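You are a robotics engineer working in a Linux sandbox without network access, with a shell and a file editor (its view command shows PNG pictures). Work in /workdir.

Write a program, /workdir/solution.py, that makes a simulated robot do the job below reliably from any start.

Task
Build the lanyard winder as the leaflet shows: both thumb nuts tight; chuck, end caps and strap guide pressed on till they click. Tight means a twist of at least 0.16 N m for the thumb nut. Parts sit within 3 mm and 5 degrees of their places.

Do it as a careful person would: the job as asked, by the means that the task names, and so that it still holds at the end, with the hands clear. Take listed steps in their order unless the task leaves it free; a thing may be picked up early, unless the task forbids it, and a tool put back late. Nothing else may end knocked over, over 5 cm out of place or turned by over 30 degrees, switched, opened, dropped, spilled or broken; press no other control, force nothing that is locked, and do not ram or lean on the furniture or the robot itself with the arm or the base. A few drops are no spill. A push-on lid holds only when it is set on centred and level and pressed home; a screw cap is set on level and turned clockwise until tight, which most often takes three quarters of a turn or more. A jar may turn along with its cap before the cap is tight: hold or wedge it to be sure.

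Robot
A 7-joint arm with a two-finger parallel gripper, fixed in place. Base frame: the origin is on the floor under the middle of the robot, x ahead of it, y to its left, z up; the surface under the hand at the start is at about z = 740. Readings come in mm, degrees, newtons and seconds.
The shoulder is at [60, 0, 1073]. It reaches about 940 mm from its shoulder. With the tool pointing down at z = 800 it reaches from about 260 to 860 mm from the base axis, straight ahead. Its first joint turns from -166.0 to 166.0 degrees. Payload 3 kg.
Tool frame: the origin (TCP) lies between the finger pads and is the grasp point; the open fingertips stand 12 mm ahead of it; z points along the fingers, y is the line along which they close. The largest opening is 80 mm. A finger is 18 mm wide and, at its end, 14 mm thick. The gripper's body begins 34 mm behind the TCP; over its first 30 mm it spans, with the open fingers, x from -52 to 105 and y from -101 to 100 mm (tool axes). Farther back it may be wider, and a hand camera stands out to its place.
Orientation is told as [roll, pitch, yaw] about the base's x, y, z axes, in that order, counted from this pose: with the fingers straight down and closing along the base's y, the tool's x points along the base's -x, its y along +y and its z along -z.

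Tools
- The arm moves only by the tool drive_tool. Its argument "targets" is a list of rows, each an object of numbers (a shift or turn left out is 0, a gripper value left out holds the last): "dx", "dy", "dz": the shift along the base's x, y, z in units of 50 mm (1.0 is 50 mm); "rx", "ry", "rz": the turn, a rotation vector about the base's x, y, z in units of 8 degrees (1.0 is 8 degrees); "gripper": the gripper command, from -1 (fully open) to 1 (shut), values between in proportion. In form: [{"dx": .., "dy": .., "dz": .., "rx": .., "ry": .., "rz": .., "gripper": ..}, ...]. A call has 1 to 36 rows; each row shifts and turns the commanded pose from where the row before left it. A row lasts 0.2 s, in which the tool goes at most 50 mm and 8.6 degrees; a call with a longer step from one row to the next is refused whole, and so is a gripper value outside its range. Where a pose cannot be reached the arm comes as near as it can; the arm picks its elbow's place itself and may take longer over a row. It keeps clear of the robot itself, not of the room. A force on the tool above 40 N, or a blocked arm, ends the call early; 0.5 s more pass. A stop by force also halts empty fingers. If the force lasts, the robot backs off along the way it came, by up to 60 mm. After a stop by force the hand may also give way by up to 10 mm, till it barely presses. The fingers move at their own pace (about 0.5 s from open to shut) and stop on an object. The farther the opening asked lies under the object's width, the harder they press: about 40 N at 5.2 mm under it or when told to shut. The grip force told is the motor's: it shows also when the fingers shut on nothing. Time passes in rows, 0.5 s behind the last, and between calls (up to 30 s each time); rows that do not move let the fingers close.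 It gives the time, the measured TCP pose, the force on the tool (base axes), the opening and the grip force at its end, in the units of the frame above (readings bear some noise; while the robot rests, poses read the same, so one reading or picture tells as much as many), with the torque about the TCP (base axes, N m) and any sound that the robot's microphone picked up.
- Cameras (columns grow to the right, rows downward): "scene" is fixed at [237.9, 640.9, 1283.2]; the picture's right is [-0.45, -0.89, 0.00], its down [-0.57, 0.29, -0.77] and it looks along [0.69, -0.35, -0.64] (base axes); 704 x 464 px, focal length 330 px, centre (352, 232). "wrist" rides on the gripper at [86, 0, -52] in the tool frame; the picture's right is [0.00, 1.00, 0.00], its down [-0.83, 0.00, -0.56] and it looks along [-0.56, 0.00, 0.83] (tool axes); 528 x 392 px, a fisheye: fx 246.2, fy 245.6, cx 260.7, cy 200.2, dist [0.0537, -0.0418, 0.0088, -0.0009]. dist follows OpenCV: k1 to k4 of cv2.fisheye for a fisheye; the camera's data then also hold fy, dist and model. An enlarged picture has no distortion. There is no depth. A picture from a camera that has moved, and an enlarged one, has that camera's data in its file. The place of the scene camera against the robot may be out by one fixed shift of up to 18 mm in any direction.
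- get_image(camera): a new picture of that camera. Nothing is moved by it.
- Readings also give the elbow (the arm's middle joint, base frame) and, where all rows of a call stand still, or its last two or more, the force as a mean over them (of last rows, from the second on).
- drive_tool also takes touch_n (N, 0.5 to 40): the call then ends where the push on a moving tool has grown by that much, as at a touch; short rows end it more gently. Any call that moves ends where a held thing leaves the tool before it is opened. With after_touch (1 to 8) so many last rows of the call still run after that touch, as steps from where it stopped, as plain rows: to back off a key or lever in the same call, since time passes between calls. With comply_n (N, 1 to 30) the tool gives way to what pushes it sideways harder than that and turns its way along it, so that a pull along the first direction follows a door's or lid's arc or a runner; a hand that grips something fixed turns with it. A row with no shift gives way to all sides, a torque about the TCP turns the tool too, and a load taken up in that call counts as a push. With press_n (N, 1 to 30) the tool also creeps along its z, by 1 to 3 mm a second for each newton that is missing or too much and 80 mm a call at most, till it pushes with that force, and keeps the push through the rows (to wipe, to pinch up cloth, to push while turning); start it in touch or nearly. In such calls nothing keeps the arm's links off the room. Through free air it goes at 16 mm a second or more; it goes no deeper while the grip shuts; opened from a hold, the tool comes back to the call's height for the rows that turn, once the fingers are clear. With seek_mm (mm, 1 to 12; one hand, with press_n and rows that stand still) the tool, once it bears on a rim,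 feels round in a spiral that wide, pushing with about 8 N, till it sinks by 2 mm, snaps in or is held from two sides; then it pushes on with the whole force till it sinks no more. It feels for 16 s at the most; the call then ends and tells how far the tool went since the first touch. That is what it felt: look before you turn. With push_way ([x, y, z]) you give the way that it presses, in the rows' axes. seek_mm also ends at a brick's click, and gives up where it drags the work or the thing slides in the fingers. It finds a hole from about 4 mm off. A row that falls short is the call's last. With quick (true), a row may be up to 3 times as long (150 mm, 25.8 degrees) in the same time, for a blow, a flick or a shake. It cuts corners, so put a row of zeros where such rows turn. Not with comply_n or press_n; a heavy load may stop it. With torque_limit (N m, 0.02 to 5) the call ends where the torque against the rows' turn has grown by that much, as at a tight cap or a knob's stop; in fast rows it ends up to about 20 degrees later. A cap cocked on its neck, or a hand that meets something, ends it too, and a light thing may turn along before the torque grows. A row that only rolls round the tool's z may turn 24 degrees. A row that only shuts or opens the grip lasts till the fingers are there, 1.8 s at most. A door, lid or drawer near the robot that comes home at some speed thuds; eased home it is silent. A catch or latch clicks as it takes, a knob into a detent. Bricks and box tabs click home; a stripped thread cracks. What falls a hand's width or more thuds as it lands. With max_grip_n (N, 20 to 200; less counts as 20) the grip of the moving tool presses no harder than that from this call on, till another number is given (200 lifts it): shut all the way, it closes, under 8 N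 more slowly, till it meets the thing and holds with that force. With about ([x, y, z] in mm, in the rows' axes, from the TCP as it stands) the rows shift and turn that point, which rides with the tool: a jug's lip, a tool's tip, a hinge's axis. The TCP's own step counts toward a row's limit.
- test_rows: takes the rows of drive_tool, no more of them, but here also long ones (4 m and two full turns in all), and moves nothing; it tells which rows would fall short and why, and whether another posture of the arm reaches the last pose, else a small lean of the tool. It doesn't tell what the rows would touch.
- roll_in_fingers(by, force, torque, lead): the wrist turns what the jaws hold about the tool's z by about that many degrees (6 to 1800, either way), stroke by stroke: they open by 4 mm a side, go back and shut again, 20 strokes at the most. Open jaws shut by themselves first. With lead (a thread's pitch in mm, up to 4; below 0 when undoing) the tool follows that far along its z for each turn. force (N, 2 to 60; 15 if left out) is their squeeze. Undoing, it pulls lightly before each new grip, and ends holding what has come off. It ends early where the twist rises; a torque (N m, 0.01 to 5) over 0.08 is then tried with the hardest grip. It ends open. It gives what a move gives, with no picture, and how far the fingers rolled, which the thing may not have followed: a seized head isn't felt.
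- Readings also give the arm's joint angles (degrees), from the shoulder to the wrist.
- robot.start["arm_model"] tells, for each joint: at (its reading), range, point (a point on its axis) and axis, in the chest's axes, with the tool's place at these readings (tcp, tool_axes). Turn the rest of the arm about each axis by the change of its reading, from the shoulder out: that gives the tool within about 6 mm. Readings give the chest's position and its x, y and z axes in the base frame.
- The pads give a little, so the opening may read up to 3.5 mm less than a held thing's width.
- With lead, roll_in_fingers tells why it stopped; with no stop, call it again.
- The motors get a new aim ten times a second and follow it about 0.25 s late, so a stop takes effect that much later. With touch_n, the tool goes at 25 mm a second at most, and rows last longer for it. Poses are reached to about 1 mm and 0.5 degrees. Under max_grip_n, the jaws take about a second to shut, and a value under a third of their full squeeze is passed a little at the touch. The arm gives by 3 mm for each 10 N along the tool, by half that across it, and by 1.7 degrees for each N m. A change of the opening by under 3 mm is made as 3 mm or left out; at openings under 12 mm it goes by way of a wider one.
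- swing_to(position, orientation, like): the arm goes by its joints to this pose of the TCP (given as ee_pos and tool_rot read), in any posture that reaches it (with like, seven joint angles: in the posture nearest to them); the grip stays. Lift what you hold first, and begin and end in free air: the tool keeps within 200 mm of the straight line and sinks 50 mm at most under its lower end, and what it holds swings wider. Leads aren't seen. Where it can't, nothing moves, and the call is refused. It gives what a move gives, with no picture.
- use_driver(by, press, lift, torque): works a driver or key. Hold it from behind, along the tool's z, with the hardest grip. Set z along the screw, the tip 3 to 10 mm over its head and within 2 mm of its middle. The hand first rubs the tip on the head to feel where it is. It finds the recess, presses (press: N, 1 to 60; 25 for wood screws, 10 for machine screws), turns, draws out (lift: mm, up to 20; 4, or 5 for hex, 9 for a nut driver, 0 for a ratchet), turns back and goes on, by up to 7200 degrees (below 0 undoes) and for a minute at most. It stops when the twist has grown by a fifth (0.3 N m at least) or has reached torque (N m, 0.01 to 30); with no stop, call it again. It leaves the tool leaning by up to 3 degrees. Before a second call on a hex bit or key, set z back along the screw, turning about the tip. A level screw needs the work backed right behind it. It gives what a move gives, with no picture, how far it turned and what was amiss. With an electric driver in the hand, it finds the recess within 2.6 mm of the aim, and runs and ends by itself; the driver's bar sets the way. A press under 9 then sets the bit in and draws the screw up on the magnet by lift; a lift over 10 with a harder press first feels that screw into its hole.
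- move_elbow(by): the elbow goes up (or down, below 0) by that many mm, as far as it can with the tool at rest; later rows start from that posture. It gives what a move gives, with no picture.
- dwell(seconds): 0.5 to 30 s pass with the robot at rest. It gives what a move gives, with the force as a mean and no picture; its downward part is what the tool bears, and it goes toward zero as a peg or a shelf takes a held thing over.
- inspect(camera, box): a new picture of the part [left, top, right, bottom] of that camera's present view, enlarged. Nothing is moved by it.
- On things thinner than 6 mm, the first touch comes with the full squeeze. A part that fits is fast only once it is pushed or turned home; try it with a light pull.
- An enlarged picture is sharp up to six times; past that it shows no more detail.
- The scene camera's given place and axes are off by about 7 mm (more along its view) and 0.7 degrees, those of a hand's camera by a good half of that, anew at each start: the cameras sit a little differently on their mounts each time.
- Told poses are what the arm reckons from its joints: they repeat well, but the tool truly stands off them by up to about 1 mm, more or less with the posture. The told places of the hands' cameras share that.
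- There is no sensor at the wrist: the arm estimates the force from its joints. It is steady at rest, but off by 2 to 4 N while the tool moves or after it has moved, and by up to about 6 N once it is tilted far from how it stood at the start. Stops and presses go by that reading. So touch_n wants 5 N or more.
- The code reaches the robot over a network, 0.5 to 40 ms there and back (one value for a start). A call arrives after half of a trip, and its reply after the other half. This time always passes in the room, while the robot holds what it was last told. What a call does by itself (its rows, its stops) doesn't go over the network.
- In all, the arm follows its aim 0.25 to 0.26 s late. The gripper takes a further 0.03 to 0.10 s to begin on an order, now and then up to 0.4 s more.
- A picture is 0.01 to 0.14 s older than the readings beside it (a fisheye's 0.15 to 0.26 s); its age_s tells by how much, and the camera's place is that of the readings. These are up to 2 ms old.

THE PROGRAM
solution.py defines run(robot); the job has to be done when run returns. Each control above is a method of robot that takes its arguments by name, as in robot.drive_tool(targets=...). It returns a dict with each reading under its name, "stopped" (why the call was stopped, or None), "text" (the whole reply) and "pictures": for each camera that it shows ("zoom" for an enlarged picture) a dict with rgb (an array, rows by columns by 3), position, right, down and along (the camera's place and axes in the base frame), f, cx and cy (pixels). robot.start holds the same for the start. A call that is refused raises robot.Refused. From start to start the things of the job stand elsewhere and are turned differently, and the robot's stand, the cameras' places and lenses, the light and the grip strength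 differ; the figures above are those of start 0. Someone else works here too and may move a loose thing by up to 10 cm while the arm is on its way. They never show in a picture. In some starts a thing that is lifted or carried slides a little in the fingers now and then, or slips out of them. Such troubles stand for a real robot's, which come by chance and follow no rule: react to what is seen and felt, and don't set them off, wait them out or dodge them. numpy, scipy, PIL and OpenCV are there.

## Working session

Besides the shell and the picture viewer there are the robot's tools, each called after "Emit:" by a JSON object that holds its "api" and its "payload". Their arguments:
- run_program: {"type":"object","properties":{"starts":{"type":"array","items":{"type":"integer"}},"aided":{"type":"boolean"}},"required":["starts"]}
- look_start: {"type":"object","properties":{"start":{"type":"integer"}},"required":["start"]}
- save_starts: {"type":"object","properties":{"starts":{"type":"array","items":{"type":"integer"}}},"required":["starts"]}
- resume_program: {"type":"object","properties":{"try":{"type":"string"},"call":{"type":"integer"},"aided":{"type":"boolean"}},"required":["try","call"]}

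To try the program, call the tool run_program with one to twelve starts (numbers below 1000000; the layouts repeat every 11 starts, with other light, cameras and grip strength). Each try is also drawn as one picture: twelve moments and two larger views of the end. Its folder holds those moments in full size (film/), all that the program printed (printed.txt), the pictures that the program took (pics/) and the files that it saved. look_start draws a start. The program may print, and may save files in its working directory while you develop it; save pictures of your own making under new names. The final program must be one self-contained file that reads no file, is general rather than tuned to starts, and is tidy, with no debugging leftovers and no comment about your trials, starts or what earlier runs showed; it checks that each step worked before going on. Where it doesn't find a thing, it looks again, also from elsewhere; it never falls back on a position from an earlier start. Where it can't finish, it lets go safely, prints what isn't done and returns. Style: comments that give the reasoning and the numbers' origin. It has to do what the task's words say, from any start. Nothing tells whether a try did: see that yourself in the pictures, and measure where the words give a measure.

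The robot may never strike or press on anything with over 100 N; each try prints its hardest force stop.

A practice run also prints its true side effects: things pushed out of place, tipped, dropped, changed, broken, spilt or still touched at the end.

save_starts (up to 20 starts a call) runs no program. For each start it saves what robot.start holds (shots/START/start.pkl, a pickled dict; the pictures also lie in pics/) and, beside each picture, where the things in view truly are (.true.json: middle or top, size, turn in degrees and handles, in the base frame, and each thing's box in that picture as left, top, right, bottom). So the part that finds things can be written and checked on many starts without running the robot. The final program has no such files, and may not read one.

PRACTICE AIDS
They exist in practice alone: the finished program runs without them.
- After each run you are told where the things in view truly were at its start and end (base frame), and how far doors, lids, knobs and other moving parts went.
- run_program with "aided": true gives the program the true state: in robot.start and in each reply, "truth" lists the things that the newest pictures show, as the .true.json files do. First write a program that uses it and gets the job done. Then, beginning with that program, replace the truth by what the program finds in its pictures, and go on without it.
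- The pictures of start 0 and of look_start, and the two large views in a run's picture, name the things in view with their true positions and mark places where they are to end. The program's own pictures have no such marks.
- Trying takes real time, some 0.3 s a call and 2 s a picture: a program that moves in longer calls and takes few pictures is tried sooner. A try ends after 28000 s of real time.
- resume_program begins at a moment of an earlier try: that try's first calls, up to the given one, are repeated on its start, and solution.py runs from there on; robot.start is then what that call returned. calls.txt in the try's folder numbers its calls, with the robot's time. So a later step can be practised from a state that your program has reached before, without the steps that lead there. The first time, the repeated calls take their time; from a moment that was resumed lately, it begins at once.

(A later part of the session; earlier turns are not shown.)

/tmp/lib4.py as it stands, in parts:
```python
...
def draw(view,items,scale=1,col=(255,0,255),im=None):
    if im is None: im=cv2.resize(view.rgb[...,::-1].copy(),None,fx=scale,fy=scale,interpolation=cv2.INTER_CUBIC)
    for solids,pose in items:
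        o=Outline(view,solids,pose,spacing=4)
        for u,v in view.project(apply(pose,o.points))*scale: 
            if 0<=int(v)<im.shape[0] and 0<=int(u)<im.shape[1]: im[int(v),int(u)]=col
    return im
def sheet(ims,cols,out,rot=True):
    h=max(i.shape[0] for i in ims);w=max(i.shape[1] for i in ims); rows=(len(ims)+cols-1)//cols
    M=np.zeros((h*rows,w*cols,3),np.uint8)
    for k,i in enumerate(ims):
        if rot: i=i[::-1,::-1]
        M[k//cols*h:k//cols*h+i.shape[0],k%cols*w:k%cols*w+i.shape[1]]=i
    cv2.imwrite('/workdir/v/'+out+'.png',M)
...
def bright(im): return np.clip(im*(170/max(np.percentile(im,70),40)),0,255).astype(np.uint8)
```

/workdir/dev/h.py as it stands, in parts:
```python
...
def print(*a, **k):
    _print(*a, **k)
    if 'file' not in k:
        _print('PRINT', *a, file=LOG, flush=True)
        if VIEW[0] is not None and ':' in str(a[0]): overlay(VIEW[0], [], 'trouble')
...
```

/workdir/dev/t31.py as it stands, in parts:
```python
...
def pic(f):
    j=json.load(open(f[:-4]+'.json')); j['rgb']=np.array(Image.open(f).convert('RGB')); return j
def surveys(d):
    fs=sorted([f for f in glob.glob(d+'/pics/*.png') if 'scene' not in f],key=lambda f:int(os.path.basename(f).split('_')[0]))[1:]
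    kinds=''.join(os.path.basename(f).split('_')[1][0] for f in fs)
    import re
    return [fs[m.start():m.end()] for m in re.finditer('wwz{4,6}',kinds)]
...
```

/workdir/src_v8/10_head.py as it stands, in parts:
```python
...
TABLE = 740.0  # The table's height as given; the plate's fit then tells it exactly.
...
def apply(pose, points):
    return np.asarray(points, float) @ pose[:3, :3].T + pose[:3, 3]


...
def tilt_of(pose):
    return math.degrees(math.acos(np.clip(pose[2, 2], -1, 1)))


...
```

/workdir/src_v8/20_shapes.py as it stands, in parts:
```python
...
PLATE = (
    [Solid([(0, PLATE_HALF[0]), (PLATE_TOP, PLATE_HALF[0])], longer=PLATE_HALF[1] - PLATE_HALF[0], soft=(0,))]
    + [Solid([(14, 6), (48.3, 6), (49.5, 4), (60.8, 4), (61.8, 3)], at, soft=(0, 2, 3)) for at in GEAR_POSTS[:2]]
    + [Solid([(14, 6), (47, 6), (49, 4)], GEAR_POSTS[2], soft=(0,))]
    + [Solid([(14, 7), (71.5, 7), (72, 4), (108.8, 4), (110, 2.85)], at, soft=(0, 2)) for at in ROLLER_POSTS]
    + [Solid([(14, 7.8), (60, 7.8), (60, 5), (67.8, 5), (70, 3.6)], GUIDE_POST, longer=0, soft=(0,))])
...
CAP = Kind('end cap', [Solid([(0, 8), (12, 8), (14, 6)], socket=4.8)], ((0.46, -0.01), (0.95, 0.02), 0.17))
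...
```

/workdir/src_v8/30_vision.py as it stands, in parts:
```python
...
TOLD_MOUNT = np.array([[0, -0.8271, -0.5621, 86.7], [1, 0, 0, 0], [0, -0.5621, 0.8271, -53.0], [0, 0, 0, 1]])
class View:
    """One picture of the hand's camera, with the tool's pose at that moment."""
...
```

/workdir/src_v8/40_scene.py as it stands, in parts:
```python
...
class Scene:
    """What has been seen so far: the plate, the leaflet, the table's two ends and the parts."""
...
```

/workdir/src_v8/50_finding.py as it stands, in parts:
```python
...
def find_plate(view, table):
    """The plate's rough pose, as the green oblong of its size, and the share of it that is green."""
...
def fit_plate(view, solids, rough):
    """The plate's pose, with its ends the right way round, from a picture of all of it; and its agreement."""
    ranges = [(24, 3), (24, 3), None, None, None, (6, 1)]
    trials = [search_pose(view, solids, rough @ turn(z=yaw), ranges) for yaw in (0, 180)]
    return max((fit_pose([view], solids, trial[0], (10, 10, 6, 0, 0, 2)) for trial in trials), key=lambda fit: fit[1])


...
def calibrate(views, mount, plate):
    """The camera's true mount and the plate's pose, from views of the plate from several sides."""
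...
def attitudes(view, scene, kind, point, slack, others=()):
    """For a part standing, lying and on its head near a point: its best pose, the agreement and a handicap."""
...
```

```bash
cd /workdir && cat dev/t32.py; cat runs/046_start241/pics/744_zoom.json; ls runs/046_start241/pics | sort -n | head -50; cat dev/h.py; cat dev/inj.py; cat src/60_arm.py
```

```text
import sys; A=sys.argv[1:]; sys.argv=sys.argv[:1]
exec(open('/workdir/dev/t31.py').read())
for d in A:
    rng=np.random.default_rng(int(d[-3:])); fs=surveys(d)[0]; out=[]
    for k in range(4):
        if k==0: M=TOLD_MOUNT
        else:
            u=rng.normal(size=3); M=m0@shift(*u/np.linalg.norm(u)*(12+3*k))@turn(*rng.normal(size=3)*0.6)
        vs=[View(pic(f),M,80) for f in fs]
        rough,share=find_plate(vs[0],TABLE)
        plate,a0=fit_plate(vs[2],PLATE,rough)
        views=vs[2:]; t=time.time()
        mr=calibrate_roughly(views,M,plate)[0]; t=time.time()-t
        m,p,a=calibrate(views,M,plate)
        if k==0: m0=m; out.append('%s z%.1f t%.1f'%((inverse(TOLD_MOUNT)@m)[:3,3],p[2,3],t))
        out.append('%.2f r%.1f e%.1f%s'%(a,np.linalg.norm(mr[:3,3]-m0[:3,3]),np.linalg.norm(m[:3,3]-m0[:3,3]),' BAD'*bool(a<0.7)))
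    print(d[5:],len(views),' | '.join(out),flush=True)
{"position": [373.4, -209.8, 841.1], "right": [0.1754, 0.9845, 0.0046], "down": [0.8591, -0.1553, 0.4878], "along": [0.4809, -0.0816, -0.873], "f": 1103.8, "cx": 262.4, "cy": 1.0, "age_s": 0.243}000_scene.json
000_scene.png
000_wrist.json
000_wrist.png
006_wrist.json
006_wrist.png
009_wrist.json
009_wrist.png
010_zoom.json
010_zoom.png
015_zoom.json
015_zoom.png
019_zoom.json
019_zoom.png
022_zoom.json
022_zoom.png
026_zoom.json
026_zoom.png
029_zoom.json
029_zoom.png
033_wrist.json
033_wrist.png
034_zoom.json
034_zoom.png
035_zoom.json
035_zoom.png
039_wrist.json
039_wrist.png
040_zoom.json
040_zoom.png
041_zoom.json
041_zoom.png
045_zoom.json
045_zoom.png
052_zoom.json
052_zoom.png
065_zoom.json
065_zoom.png
077_zoom.json
077_zoom.png
082_zoom.json
082_zoom.png
089_zoom.json
089_zoom.png
102_zoom.json
102_zoom.png
113_zoom.json
113_zoom.png
117_zoom.json
117_zoom.png


# ================================================================ DEV HARNESS
import pickle, base64, time, os, re, traceback
np.set_printoptions(precision=2, suppress=True, linewidth=170)
LOG = open('log.txt', 'w')
def log(*a):
    print(*a, file=LOG, flush=True)
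SKIP = ('clock', 'ee_pos', 'tool_rot', 'wrist_force', 'ft_torque', 'gripper_width', 'gripper_force', 'joint angles', 'elbow', 'chest', 'truth')
class Spy:
    def __init__(self, robot, n=0):
        self.robot, self.start, self.Refused, self.n = robot, robot.start, robot.Refused, n
        self.truth = None
    def __getattr__(self, name):
        f = getattr(self.robot, name)
        def call(**k):
            t = time.time()
            try: r = f(**k)
            except Exception as e:
                log('  REFUSED', name, e); raise
            self.n += 1
            if r.get('truth'): self.truth = r['truth']
            opts = {a: (len(b) if a == 'targets' else np.round(b, 2).tolist() if not isinstance(b, str) else b) for a, b in k.items()}
            extra = ' | '.join(l for l in r.get('text', '').split('\n') if l.strip() and not l.strip().startswith(SKIP + ('joints allow', 'mean force')) and '.png' not in l)
            if name in ('inspect', 'get_image'):
                log('  #%d %s' % (self.n, name))
                for p in r['pictures'].values(): self.picture = p
            else:
                log(re.sub(r"[,'\[\]]|targets: ", '', '  #%d %s %s t%.0f P%s R%s F%s T%s w%s/%.0f' % (self.n, name.replace('drive_tool', 'd'), str(opts).replace("'targets': ", ''), r['clock'], r['ee_pos'], r['tool_rot'], r['wrist_force'], r['ft_torque'], r['gripper_width'], r['gripper_force'])), 'STOP' if r['stopped'] else '', extra[:400], '@j', np.round(r['joint angles']).astype(int).tolist())
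            return r
        return call
def overlay(view, items, name):
    im = view.rgb[..., ::-1].copy()
    im = np.clip(im * (150 / max(np.percentile(im, 70), 40)), 0, 255).astype(np.uint8)
    for k, (solids, pose) in enumerate(items):
        o = Outline(view, solids, pose, [it for it in items if it[1] is not pose], spacing=4)
        for u, v in view.project(apply(pose, o.points)):
            if 0 <= int(v) < im.shape[0] and 0 <= int(u) < im.shape[1]: im[int(v), int(u)] = [(255, 0, 255), (0, 255, 255), (255, 255, 0)][min(k, 2)]
    cv2.imwrite('o%03d_%s.png' % (SPY.n, name), im[::-1, ::-1])
def plain(job):
    sc = job.scene
    P = lambda p: (KINDS.index(p.kind), p.pose, p.score)
    return dict(n=SPY.n, shoulder=sc.shoulder, plate=sc.plate, leaflet=sc.leaflet, tint=sc.tint, ends=sc.ends, mounted=[P(p) for p in sc.mounted],
                loose=[P(p) for p in sc.loose], held=job.held and P(job.held), width=job.width, mount=job.arm.mount, lens=LENS,
                extra={})
def keep(job, name):
    st = plain(job)
    try: pickle.dump(st, open('s_%s.pkl' % name, 'wb'))
    except Exception: st['extra'] = {}; pickle.dump(st, open('s_%s.pkl' % name, 'wb'))
    log('== state', name, 'call', SPY.n)
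def keep_view(job, name):
    st = plain(job); st['picture'] = SPY.picture; st['opening'] = job.arm.opening; st['extra'] = {}
    pickle.dump(st, open('v%03d_%s.pkl' % (SPY.n, name), 'wb'))
def spied(cls, name, before=None, after=None):
    f = getattr(cls, name)
    def g(self, *a, **k):
        if before: before(self, *a, **k)
        r = f(self, *a, **k)
        if after: after(self, r, *a, **k)
        return r
    setattr(cls, name, g)
def rel(pose): return 'uvz %s tilt %.1f yaw %.1f' % ((inverse(JOB.scene.plate) @ pose)[:3, 3], tilt_of(pose), heading((inverse(JOB.scene.plate) @ pose)[:, 0]))
VIEW = [None]
def _enl(self, r, *a, **k):
    VIEW[0] = r
    if KEEP_VIEWS: keep_view(JOB, 'z')
KEEP_VIEWS = True
spied(Arm, 'enlarge', after=_enl)
spied(Job, 'take_in', after=lambda self, r, *a: log('take_in', [(p.kind.name, p.middle.round().tolist(), round(tilt_of(p.pose)), round(p.score, 2)) for p in r]))
spied(Job, 'pick', before=lambda self, part, g: log('pick', part.kind.name, part.middle, 'lean %.0f' % (180 - tilt_of(g.tool)), 'cost %.0f' % g.cost, 'drop' if g.drop is not None else ''),
      after=lambda self, r, part, g: (overlay(VIEW[0], [(part.kind.solids + [part.kind.teeth] * bool(part.kind.teeth), part.pose)], 'pick'), log('picked', r, part.middle)))
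_see = Job.see_held
def see_held(self, view, *a):
    before = self.held.pose
    r = _see(self, view, *a)
    log('see_held', r, 'shift', difference(before, self.held.pose)[0], 'turn', difference(before, self.held.pose)[1])
    return r
Job.see_held = see_held
def begin(robot, state=None):
    global SPY, JOB, LENS
    if state is None:
        SPY = Spy(robot); LENS = dict(robot.start['pictures']['wrist']); LENS['rgb'] = np.zeros_like(LENS['rgb'][..., :1])
        JOB = Job(SPY)
        return JOB
    st = pickle.load(open(state, 'rb'))
    SPY = Spy(robot, st['n']); LENS = st['lens']
    SPY.start = dict(robot.start); SPY.start['pictures'] = {'wrist': LENS}
    SPY.start['chest position'] = st['shoulder']; SPY.start['arm_model'] = {'point': [[0, 0, 0]]}
    JOB = job = Job(SPY); sc = job.scene
    P = lambda p: Part(KINDS[p[0]], p[1], p[2])
    sc.plate, sc.leaflet, sc.tint, sc.ends = st['plate'], st['leaflet'], st['tint'], st['ends']
    sc.mounted, sc.loose = [P(p) for p in st['mounted']], [P(p) for p in st['loose']]
    sc.winder += [s.placed(*t.post, t.foot) for t in STEPS[:len(sc.mounted)] for s in t.kind.solids]
    job.held, job.width, job.arm.mount = st['held'] and P(st['held']), st['width'], st['mount']
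    job.__dict__.update(st['extra'])
    return job

_note = Arm.note
def note(self, reply, aim=None):
    r = _note(self, reply, aim)
    if aim is not None and not reply['stopped']:
        d = np.r_[difference(aim, self.pose)]
        if self.aim is self.pose: log('    aim reset', d)
        RESID.append(d)
    return r
RESID = []
Arm.note = note
def _lu(self, seat, step):
    tool = seat @ inverse(self.held.pose)
    log('lined up', step.name, rel(seat), 'home z %.1f' % tool[2, 3])
    plate = seat @ inverse(shift(*step.post, step.foot) @ turn(z=heading((inverse(self.scene.plate) @ seat)[:, 0])))
    overlay(VIEW[0], [(step.kind.shapes, VIEW[0].tool @ self.held.pose), (PLATE, plate)], 'line')
    keep(self, 'lined%d' % STEPS.index(step))
spied(Job, 'line_up', after=_lu)
_wi = winder_in
def winder_in(view, scene, post, others):
    r = _wi(view, scene, post, others)
    log('winder_in %.2f' % r[1], apply(inverse(scene.plate) @ r[0], (*post, 40)) - (*post, 40))
    return r
_so = seen_on_post
def seen_on_post(view, scene, step):
    r = _so(view, scene, step)
    log('see_mounted', rel(r[0]), 'above %.2f' % r[1], 'agree %.2f' % r[2]); overlay(VIEW[0], [(step.kind.shapes, r[0])], 'seat')
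    return r
_cal = calibrate
def calibrate(views, mount, plate):
    r = _cal(views, mount, plate)
    log('calibrate %d views %.2f' % (len(views), r[2]), np.r_[(inverse(TOLD_MOUNT) @ r[0])[:3, 3], rotation_vector(inverse(TOLD_MOUNT) @ r[0])])
    return r
_fpl = find_plate
def find_plate(view, table):
    r = _fpl(view, table); log('find_plate %.2f' % r[1], r[0][:2, 3]); return r
LASTFIT = [0]
_fp = fit_pose
def fit_pose(*a, **k):
    r = _fp(*a, **k); LASTFIT[0] = r[1]
    return r
spied(Job, 'fit', before=lambda self, step: log('=====', step.name, 'real %.0f cpu %.0f' % (time.time() - T0, time.process_time())))
spied(Job, 'fetch', after=lambda self, r, step: keep(self, 'held%d' % STEPS.index(step)))
spied(Job, 'fit', after=lambda self, r, step: keep(self, 'done%d' % STEPS.index(step)))
spied(Job, 'survey', after=lambda self, r: (keep(self, 'survey'), log('survey', self.scene.plate[:3, 3], [apply(inverse(self.scene.plate), e[:3, 3]) for e in self.scene.ends], len(self.scene.loose))))
T0 = time.time()
_print = print
def print(*a, **k):
    _print(*a, **k)
    if 'file' not in k:
        _print('PRINT', *a, file=LOG, flush=True)
        if VIEW[0] is not None and ':' in str(a[0]): overlay(VIEW[0], [], 'trouble')
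_Job = Job
def full(robot):
    global Job
    job = begin(robot)
    Job = lambda robot: job
    try: _run(SPY)
    except Exception: print(traceback.format_exc())
    print('real %.0f cpu %.0f' % (time.time() - T0, time.process_time()))
_run = run
run = full
def snap(name, point=None, radius=60):
    arm = JOB.arm; arm.rest()
    v = arm.enlarge(arm.pose[:3, 3] if point is None else point, radius)
    overlay(v, [(p.kind.solids, p.pose) for p in JOB.scene.mounted[::-1]], name)
    return v
spied(Job, 'drag', before=lambda self, part, t, way: log('drag', part.kind.name, part.middle, way, 'lean %.0f' % (180 - tilt_of(t.tool))))
_fa = find_askew
def find_askew(views, scene, kind, spot):
    r = _fa(views, scene, kind, spot); log('find_askew', kind.name, spot, r and (r.middle, round(tilt_of(r.pose)))); return r
# drops every part once near the plate; nuts are not tightened
import random
RNG = random.Random(); ARMED = [False]; ZONE = 30
_travel = Job.travel
def travel(self, goal):
    if not (self.held and ARMED[0] and self.scene.off_plate(goal[:3, 3]) < 0): return _travel(self, goal)
    ARMED[0] = False; arm = self.arm
    poses, at = [], arm.aim
    for end, step in route(self.scene, arm.pose, goal, self.boxes()):
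        poses += glide(at, end, arm.shoulder, step); at = end
    near = [k for k, p in enumerate(poses) if self.scene.off_plate(p[:3, 3]) < ZONE and k > 1]
    k = RNG.choice(near); poses += [goal] * 3
    first = max(k - 6, 0)
    if first: arm.drive(poses[:first])
    batch = poses[first:k + 2]
    rows = [dict(zip(('dx', 'dy', 'dz', 'rx', 'ry', 'rz'), map(float, np.r_[difference(*pair)] / [50, 50, 50, 8, 8, 8]))) for pair in zip([arm.aim] + batch, batch)]
    rows[-3]['gripper'] = 1 - min(self.width + 5, 80) / 40
    arm.note(arm.robot.drive_tool(targets=rows), batch[-1]); arm.grip(0)
    print('INJECT', self.held.kind.name, apply(inverse(self.scene.plate) @ poses[k] @ self.held.pose, (0, 0, 0)).round(), 'row %d of %d' % (k, len(poses) - 3))
    keep(self, 'drop%d' % len(self.scene.mounted))
    self.check_hold()
Job.travel = travel
def tighten(self, step, pose, above):
    arm = self.arm
    step.foot += above; step.rise -= above
    return True
Job.tighten = tighten
def steps(job, first=0, last=16):
    for i, step in list(enumerate(STEPS))[first:last]:
        ARMED[0] = True; t = job.arm.reply['clock']
        try:
            job.persist(step.name, lambda: job.fit(step)); print('OK', step.name, '%.0f s' % (job.arm.reply['clock'] - t))
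        except Exception as e:
            print('FAILED', step.name, e if isinstance(e, Unfinished) else traceback.format_exc())
            job.look_at(apply(job.scene.plate, (*step.post, 20)), 150); overlay(VIEW[0], [], 'FAILED')
            job.scene.mounted.append(Part(step.kind, job.scene.plate @ shift(*step.post, step.foot)))
_persist = Job.persist
def run(robot):
    job = begin(robot); RNG.seed(int(abs(robot.start['ee_pos'][0]) * 10))
    job.survey()
    steps(job)
TRIES = 5


# ---------------------------------------------------------------- moving the arm


class Setback(Exception):
    """A try went wrong in a way that a fresh look and another try may mend."""


class Unfinished(Exception):
    """The job cannot be finished."""


class Slipped(Setback):
    """The part has left the fingers."""


def tilt_and_yaw(pose, shoulder):
    """A tool pose as a tilt (a rotation vector) after a yaw, the yaw counted as the last joint has to turn."""
    way = pose[:3, 2]
    tilt = unit(np.cross([0, 0, -1], way)) * math.degrees(math.acos(np.clip(-way[2], -1, 1)))
    expected = heading(pose[:3, 3] - shoulder) - Posture(pose[None], shoulder).last_joint[0]
    return tilt, expected + wrap(heading(-(turn(*-tilt) @ pose)[:3, 0]) - expected)


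def glide(start, goal, shoulder, step):
    """Poses from one pose to another, `step` mm apart at most, turning the way that the last joint allows."""
    ends = [np.hstack([pose[:3, 3], *tilt_and_yaw(pose, shoulder)]) for pose in (start, goal)]
    change = ends[1] - ends[0]
    # One degree moves the ends of the hand by 2 mm; a row may turn by 8.6 degrees.
    spin = np.linalg.norm(change[3:6]) + abs(change[6])
    count = max(1, math.ceil(max(np.linalg.norm(change[:3]) / step, spin / min(step / 2, 8))))
    return [shift(*x[:3]) @ turn(*x[3:6]) @ turn(z=x[6]) @ DOWN for x in np.linspace(*ends, count + 1)[1:]]


def raised(pose, height):
    return shift(z=height) @ pose


class Arm:
    """The robot's controls in terms of poses, with its latest readings."""

    def __init__(self, robot):
        self.robot = robot
        self.shoulder = np.add(robot.start['chest position'], robot.start['arm_model']['point'][0])
        self.mount = TOLD_MOUNT
        self.lens = View(robot.start['pictures']['wrist'], TOLD_MOUNT, 0)
        self.snapped = False
        self.note(robot.start)

    def note(self, reply, aim=None):
        """Takes in the readings. `aim` is the pose that was commanded, unless the call chose its own."""
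        self.reply = reply
        self.pose = shift(*reply['ee_pos'])
        self.pose[:3, :3] = Rotation.from_euler('xyz', reply['tool_rot'], degrees=True).as_matrix() @ DOWN[:3, :3]
        self.opening = reply['gripper_width']
        self.snapped |= any(sound in str(reply.get('heard')) for sound in ('snap', 'click'))
        # Rows count from the commanded pose, which isn't told. The joints stick and slip within 1 mm and half
        # a degree of it, so it is reckoned along and drawn a little toward each reading.
        followed = aim is not None and np.linalg.norm(np.r_[difference(aim, self.pose)] / [2, 2, 2, 1, 1, 1]) <= 1.5
        self.aim = between(aim, self.pose, 0.25) if followed and not reply['stopped'] else self.pose
        return reply

    @property
    def height(self):
        return self.pose[2, 3]

    def drive(self, poses, **options):
        """Goes through some poses, one a row; tells whether it got to the last without a stop.

        A call takes 36 rows, in units of 50 mm and 8 degrees.
        """
        for first in range(0, len(poses), 36):
            batch = poses[first:first + 36]
            steps = [np.r_[difference(*pair)] / [50, 50, 50, 8, 8, 8] for pair in zip([self.aim] + batch, batch)]
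            rows = [dict(zip(('dx', 'dy', 'dz', 'rx', 'ry', 'rz'), map(float, step))) for step in steps]
            if self.note(self.robot.drive_tool(targets=rows, **options), batch[-1])['stopped']:
                return False
        return True

    def move(self, goal, step, **options):
        return self.drive(glide(self.aim, goal, self.shoulder, step), **options)

    def feel(self, goal, touch=6.0):
        """Goes on till it touches, at 6 mm a second: stops come late, and at 25 mm a second they reach 80 N."""
        return self.move(goal, 1.2, touch_n=touch)

    def seek(self, force):
        """Feels round for the post under a part that bears on its rim, then pushes the part on with this force."""
        self.note(self.robot.drive_tool(targets=[{}] * 3, press_n=force, seek_mm=5, push_way=[0, 0, -1]))

    def roll_back(self, angle):
        """Turns the hand anticlockwise about its own axis; such rows may turn by 24 degrees."""
        turns = np.linspace(0, angle, math.ceil(abs(angle) / 23) + 1)[1:]
        self.drive([self.aim @ turn(z=-part) for part in turns])

    def grip(self, opening, force=200):
        """Sets the jaws. A stop by force halts them, so the order is then given again."""
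        for _ in range(3):
            row = {'gripper': 1 - float(np.clip(opening, 0, 80)) / 40}
            if not self.note(self.robot.drive_tool(targets=[row], max_grip_n=force), self.aim)['stopped']:
                break

    def close(self):
        """Shuts the jaws on a part, softly at first: as they square it, they wedge it against the table."""
        self.grip(0, 20)
        soft = self.reply['gripper_force']
        self.grip(0)
        # So small a change of the order may be left out; the part is square by now and can be taken anew.
        if self.reply['gripper_force'] < soft + 4:
            self.grip(self.opening + 5)
            self.grip(0)

    def raise_elbow(self):
        """The elbow drifts sideways as the tool turns, while clearances are reckoned with it up."""
        if np.linalg.norm(Posture(self.pose[None], self.shoulder).elbow[0] - self.reply['elbow']) > 45:
            self.note(self.robot.move_elbow(by=200))

    def rest(self):
        """The fisheye's pictures are up to 0.26 s old, so the arm must have stood still that long."""
        self.note(self.robot.dwell(seconds=0.5), self.aim)

    def look(self):
        return View(self.robot.get_image(camera='wrist')['pictures']['wrist'], self.mount, self.opening)

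    def enlarge(self, point, radius):
        """An enlarged picture of what lies within `radius` mm of a point."""
        local = apply(inverse(self.pose @ self.mount), point)
        size = np.array(self.lens.rgb.shape[1::-1])
        # Past six times there is no more detail, and the rim of the fisheye doesn't enlarge well.
        half = np.clip(self.lens.focal[0] * math.atan(radius / np.linalg.norm(local)), 48, 150)
        middle = np.clip(self.lens.pixels(local), np.array([40, 2]) + half, size - [40, 2] - half)
        box = [int(value) for value in np.r_[middle - half, middle + half]]
        return View(self.robot.inspect(camera='wrist', box=box)['pictures']['zoom'], self.mount, self.opening)
```

```bash
cd /workdir && cat src/40_scene.py; sed -n 1,40p src/10_head.py
```

```text
# ---------------------------------------------------------------- the arm's body

# Link lengths read off robot.start['arm_model']: shoulder to elbow, elbow to wrist, the wrist's offset
# from the tool's axis and that point's height over the TCP. The forearm's axis passes 12.1 degrees
# outside the elbow.
UPPER_ARM, FOREARM, WRIST_OFFSET, TOOL_LENGTH, FOREARM_SKEW = 326.6, 392.8, 88.0, 207.0, math.radians(12.1)

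# The hand as boxes (x, y and z ranges in the tool frame), from the sizes given and from pictures of it: its
# body in three steps, the flange and the plug beside it, the block on its back, the camera and its bracket.
HAND = np.array([[(-21, 21), (-101, 101), (-60, -34)], [(-27, 27), (-103, 103), (-80, -60)],
                 [(-33, 33), (-104, 104), (-104, -80)], [(-46, 46), (-46, 46), (-160, -98)],
                 [(-24, 24), (40, 116), (-140, -70)], [(-52, -20), (-19, 19), (-78, -44)],
                 [(72, 110), (-18, 18), (-88, -48)], [(30, 92), (-8, 8), (-118, -70)]], float)


def unit(vectors):
    return vectors / np.maximum(np.linalg.norm(vectors, axis=-1, keepdims=True), 1e-9)


def dot(a, b):
    return (a * b).sum(-1)


class Posture:
    """How the arm stands, with its elbow up, for each of some tool poses.

    The last joint turns 164 degrees either way from -45. A pose to work at keeps 16 degrees of that in hand,
    so that the poses which are passed on the way there (`passing`) still have 6.
    """

    def __init__(self, poses, shoulder, passing=False):
        across, closing, way, tcp = (poses[:, :3, k] for k in range(4))
        up = np.array([0, 0, 1.0])
        knuckle = tcp - TOOL_LENGTH * way
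        offset = unit(knuckle - shoulder - way * dot(knuckle - shoulder, way)[:, None])
        # The wrist's offset lies in one plane with the forearm, which in turn depends on the wrist.
        for _ in range(14):
            wrist = knuckle - WRIST_OFFSET * offset
            span = np.linalg.norm(wrist - shoulder, axis=1)
            out = unit((wrist - shoulder) * [1, 1, 0])
            cosine = (FOREARM ** 2 + span ** 2 - UPPER_ARM ** 2) / (2 * FOREARM * span)
            slope = np.arcsin((shoulder[2] - wrist[:, 2]) / span) + np.arccos(np.clip(cosine, -1, 1))
            forearm = out * np.cos(slope + FOREARM_SKEW)[:, None] - up * np.sin(slope + FOREARM_SKEW)[:, None]
            offset = unit(offset + 0.7 * (forearm - way * dot(forearm, way)[:, None]))
        self.elbow = wrist - FOREARM * (out * np.cos(slope)[:, None] - up * np.sin(slope)[:, None])
        left, hinge = np.cross(up, out), np.cross(way, offset)
        self.last_joint = wrap(np.degrees(np.arctan2(dot(offset, closing), -dot(offset, across))) + 45) - 45
        bend = np.degrees(np.arctan2(dot(forearm, offset), dot(forearm, way)))
        roll = np.degrees(np.arccos(np.clip(dot(-hinge, left), -1, 1)))
        # With the wrist nearly straight, or rolled past its side, the arm's control flips the forearm over.
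        self.easy = ((span < UPPER_ARM + FOREARM - 1.5) & (span > 260) & (bend > 14) & (bend < 160)
                     & (roll < 95) & (abs(self.last_joint + 45) < 148 + 10 * passing))
        self.strain = (abs(self.last_joint + 20) / 40 + roll / 30 + np.maximum(45 - bend, 0) / 5
                       + np.maximum(span - 680, 0) / 7)
        # Balls round the wrist, the forearm (which bulges to the left) and the elbow.
        balls = [(knuckle + 35 * way, 56), (knuckle - 35 * way, 58), (wrist, 66), (wrist - 70 * hinge, 66),
                 (self.elbow + 60 * left, 85), (self.elbow - 60 * left, 85)]
        balls += [(wrist - 60 * hinge - 90 * forearm, 62), (wrist - 40 * hinge - 180 * forearm, 70),
                  (wrist - 270 * forearm, 75)]
        self.centres = np.stack([ball[0] for ball in balls], 1)
        self.radii = np.array([ball[1] for ball in balls], float)


def box_corners(boxes):
    return np.array([list(itertools.product(*box)) for box in boxes])


HAND_CORNERS = box_corners(HAND)


def hand_boxes(opening, narrowest=None):
    """The two pads, the rest of the fingers and the hand, for all openings from `narrowest` on."""
    inner, outer = (opening if narrowest is None else narrowest) / 2, opening / 2
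    fingers = [[(-9, 9), sorted((side * (inner + back), side * (outer + thick))), heights]
               for heights, back, thick in (((-7, 12.2), 0, 14.5), ((-16, -7), 6, 21), ((-34, -16), 10, 28))
               for side in (-1, 1)]
    return np.concatenate([fingers, HAND])


# ---------------------------------------------------------------- what stands where


class Part:
    """A part as it was seen. If it is `askew`, it may lean on something or lie on top of it."""

    def __init__(self, kind, pose, score=0.0, askew=False):
        self.kind, self.score = kind, score
        self.put(pose, askew)

    def put(self, pose, askew=False):
        self.pose, self.middle, self.askew = pose, apply(pose, self.kind.middle), askew
        self.upright = tilt_of(pose) < 20 or self.kind is CRANK
        heights = apply(pose, self.kind.hull)[:, 2]
        self.bottom, self.top = heights.min(), heights.max()


class Scene:
    """What has been seen so far: the plate, the leaflet, the table's two ends and the parts."""

    def __init__(self, shoulder):
        self.shoulder = shoulder
        self.plate = self.leaflet = self.tint = None
        self.ends, self.mounted, self.loose = [], [], []
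        self.winder = list(PLATE)  # The plate and the parts on it, as one shape.
        self.shunned = []  # Tool poses at which a grasp has failed.

    @property
    def table(self):
        return self.plate[2, 3]

    def unmounted(self):
        """The kinds of the parts that are still to be fitted, one entry for each part."""
        return [step.kind for step in STEPS[len(self.mounted):]]

    def within_ends(self, points):
        """How far points are from the nearer end of the table."""
        return np.min([(end[:3, 3] - points) @ end[:3, 0] for end in self.ends], 0)

    def off_plate(self, points):
        return (abs(apply(inverse(self.plate), points)[..., :2]) - PLATE_HALF).max(-1)

    def surface_under(self, point):
        return np.array([point[0], point[1], self.table + PLATE_TOP * (self.off_plate(point) < 0)])

    def obstacles(self, without=None):
        """Points to keep clear of, and their thickness, leaving out the part or post that is aimed at."""
        clouds = [apply(self.plate, PLATE_CLOUD)]
        clouds += [apply(part.pose, part.kind.cloud) for part in self.mounted + self.loose if part is not without]
        points = np.vstack(clouds)
        if isinstance(without, tuple):
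            points = points[np.linalg.norm(apply(inverse(self.plate), points)[:, :2] - without, axis=1) > 16]
        elif without is not None and without.kind is CRANK:
            points = np.vstack([points, apply(without.pose, HANDLE.cloud())])
        # The leaflet's points are 10 mm apart and 3 mm behind its face, and count as 5.5 mm thick.
        return (np.vstack([points, apply(self.leaflet, LEAFLET_CLOUD)]),
                np.r_[np.zeros(len(points)), np.full(len(LEAFLET_CLOUD), 5.5)])

    def clearance(self, poses, boxes, without=None, passing=False):
        """For each tool pose the least gap that hand and arm leave, up to 25 mm; -99 if it is awkward."""
        poses, enough = np.asarray(poses), 25.0
        posture = Posture(poses, self.shoulder, passing)
        points, thickness = self.obstacles(without)
        middles, halves = boxes.mean(2), np.ptp(boxes, axis=2) / 2
        corners = box_corners(boxes)
        low, high = boxes[..., 0].min(0) - enough - 10, boxes[..., 1].max(0) + enough + 10
        gaps = np.full(len(poses), -99.0)
        for i in np.flatnonzero(posture.easy):
            hand, balls = apply(poses[i], corners), posture.centres[i]
            # A wall may stand at either end of the table, and its foot is found to about 10 mm.
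            # The pads' height over the table is set with each grasp, so they are left out here.
            gap = min(enough, hand[2:, :, 2].min() - self.table, self.within_ends(hand).min() - 10,
                      (np.minimum(balls[:, 2] - self.table, self.within_ends(balls) - 10) - posture.radii).min())
            if gap > 0:
                local = apply(inverse(poses[i]), points)
                near = np.all((local > low) & (local < high), 1)
                if near.any():
                    beyond = np.maximum(abs(local[near, None] - middles) - halves, 0)
                    gap = min(gap, (np.sqrt(dot(beyond, beyond).min(1)) - thickness[near]).min())
                high_up = points[:, 2] > (balls[:, 2] - posture.radii).min() - enough
                if high_up.any():
                    gap = min(gap, (cdist(points[high_up], balls) - posture.radii - thickness[high_up, None]).min())
            gaps[i] = gap
        return gaps
"""Builds the lanyard winder as its leaflet shows.

The leaflet's order is: three bushes, crank wheel, white gear, blue gear, two thumb nuts, chuck, three
rollers, three end caps, strap guide. Everything is found with the hand's camera, by laying the edges of
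known shapes over its pictures; the plate's posts also serve to calibrate that camera. Each part is looked
at just before it is taken, stood up or brought nearer if need be, lined up with its post in one picture
of both, lowered by feel, made fast, and then checked in a picture. What goes wrong is tried again after
a fresh look.
"""
import copy
import itertools
import math
from functools import partial

import cv2
import numpy as np
from scipy.ndimage import map_coordinates, maximum_filter
from scipy.spatial.distance import cdist
from scipy.spatial.transform import Rotation

TABLE = 740.0  # The table's height as given; the plate's fit then tells it exactly.


# ---------------------------------------------------------------- poses
# A pose is a 4 x 4 matrix, in mm. Angles are in degrees throughout.


def shift(x=0.0, y=0.0, z=0.0):
    pose = np.eye(4)
    pose[:3, 3] = x, y, z
    return pose


def turn(x=0.0, y=0.0, z=0.0):
    """The pose that turns by this rotation vector."""
    pose = np.eye(4)
    pose[:3, :3] = cv2.Rodrigues(np.radians([x, y, z]).astype(float))[0]
    return pose
```

```bash
cd /workdir && cat dev/t31.py; cat > dev/t40.py <<'E'
import sys; sys.argv=sys.argv[:1]
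exec(open('/workdir/dev/t31.py').read())
d='runs/046_start241'; fs=surveys(d)[0]
vs=[View(pic(f),TOLD_MOUNT,80) for f in fs]
plate=fit_plate(vs[2],PLATE,find_plate(vs[0],TABLE)[0])[0]
m,p,a=calibrate(vs[2:],TOLD_MOUNT,plate); print(a,p[:3,3])
pickle.dump((m,p),open('dev/cal241.pkl','wb'))
sc=Scene(np.array([60,0,1073.])); sc.plate=p
ims=[]
for n in (738,744,798,804):
    v=View(pic(f'{d}/pics/{n}_zoom.png'),m,40)
    ray=v.camera[:3,:3]@np.r_[(np.array(v.rgb.shape[1::-1])/2-v.centre)/v.focal,1]
    pt=v.camera[:3,3]+ray*(sc.table+7-v.camera[2,3])/ray[2]
    for pose,e,h in attitudes(v,sc,CAP,pt,7):
        print(n,v.rgb.shape,'tilt %.0f e %.2f h %.2f'%(tilt_of(pose),e,h),apply(pose,CAP.middle))
        ims.append(cv2.resize(bright(draw(v,[(CAP.solids,pose)],col=(0,255,0))),(450,450)))
sheet(ims,3,'a')
E
python dev/t40.py
```

```text
exec(open('/workdir/dev/lib.py').read())
import os
from PIL import Image
def pic(f):
    j=json.load(open(f[:-4]+'.json')); j['rgb']=np.array(Image.open(f).convert('RGB')); return j
def surveys(d):
    fs=sorted([f for f in glob.glob(d+'/pics/*.png') if 'scene' not in f],key=lambda f:int(os.path.basename(f).split('_')[0]))[1:]
    kinds=''.join(os.path.basename(f).split('_')[1][0] for f in fs)
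    import re
    return [fs[m.start():m.end()] for m in re.finditer('wwz{4,6}',kinds)]
if __name__=='__main__':
  for d in sys.argv[1:]:
    for k,fs in enumerate(surveys(d)):
        vs=[View(pic(f),TOLD_MOUNT,80) for f in fs]
        rough,share=find_plate(vs[0],TABLE)
        plate,a0=fit_plate(vs[2],PLATE,rough)
        views=vs[2:]
        m,p,a=calibrate(views,plate)
        per=[Outline(v,PLATE,p).agreement([p])[0] for v in views]
        print(d[5:],k,'share %.2f first %.2f z%.1f'%(share,a0,plate[2,3]),'agree %.2f'%a,np.array(per),(inverse(TOLD_MOUNT)@m)[:3,3],p[:3,3],'%.1f'%heading(p[:,0]),flush=True)
        if k==0 and len(sys.argv)==2: sheet([draw(v,[(PLATE,p)],im=bright(v.rgb[...,::-1]).copy()) for v in views],3,'sv')
0.8203069926894117 [619.78 109.53 739.91]
738 (528, 528, 3) tilt 0 e 0.88 h 0.00 [ 453.86 -223.57  746.9 ]
738 (528, 528, 3) tilt 90 e 0.59 h 0.08 [ 453.25 -223.59  747.92]
738 (528, 528, 3) tilt 180 e 0.89 h 0.08 [ 453.1  -223.07  746.9 ]
744 (528, 528, 3) tilt 0 e 0.61 h 0.00 [ 453.98 -223.62  747.27]
744 (528, 528, 3) tilt 90 e 0.41 h 0.08 [ 451.91 -223.19  747.4 ]
744 (528, 528, 3) tilt 180 e 0.63 h 0.08 [ 452.92 -223.41  746.33]
798 (528, 528, 3) tilt 0 e 0.89 h 0.00 [ 538.45 -280.51  746.9 ]
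798 (528, 528, 3) tilt 90 e 0.58 h 0.08 [ 537.82 -280.13  747.91]
798 (528, 528, 3) tilt 180 e 0.90 h 0.08 [ 537.58 -279.88  746.89]
804 (528, 528, 3) tilt 0 e 0.64 h 0.00 [ 539.08 -280.29  747.23]
804 (528, 528, 3) tilt 90 e 0.39 h 0.08 [ 536.79 -280.09  747.62]
804 (528, 528, 3) tilt 180 e 0.65 h 0.08 [ 537.94 -280.05  746.37]
```

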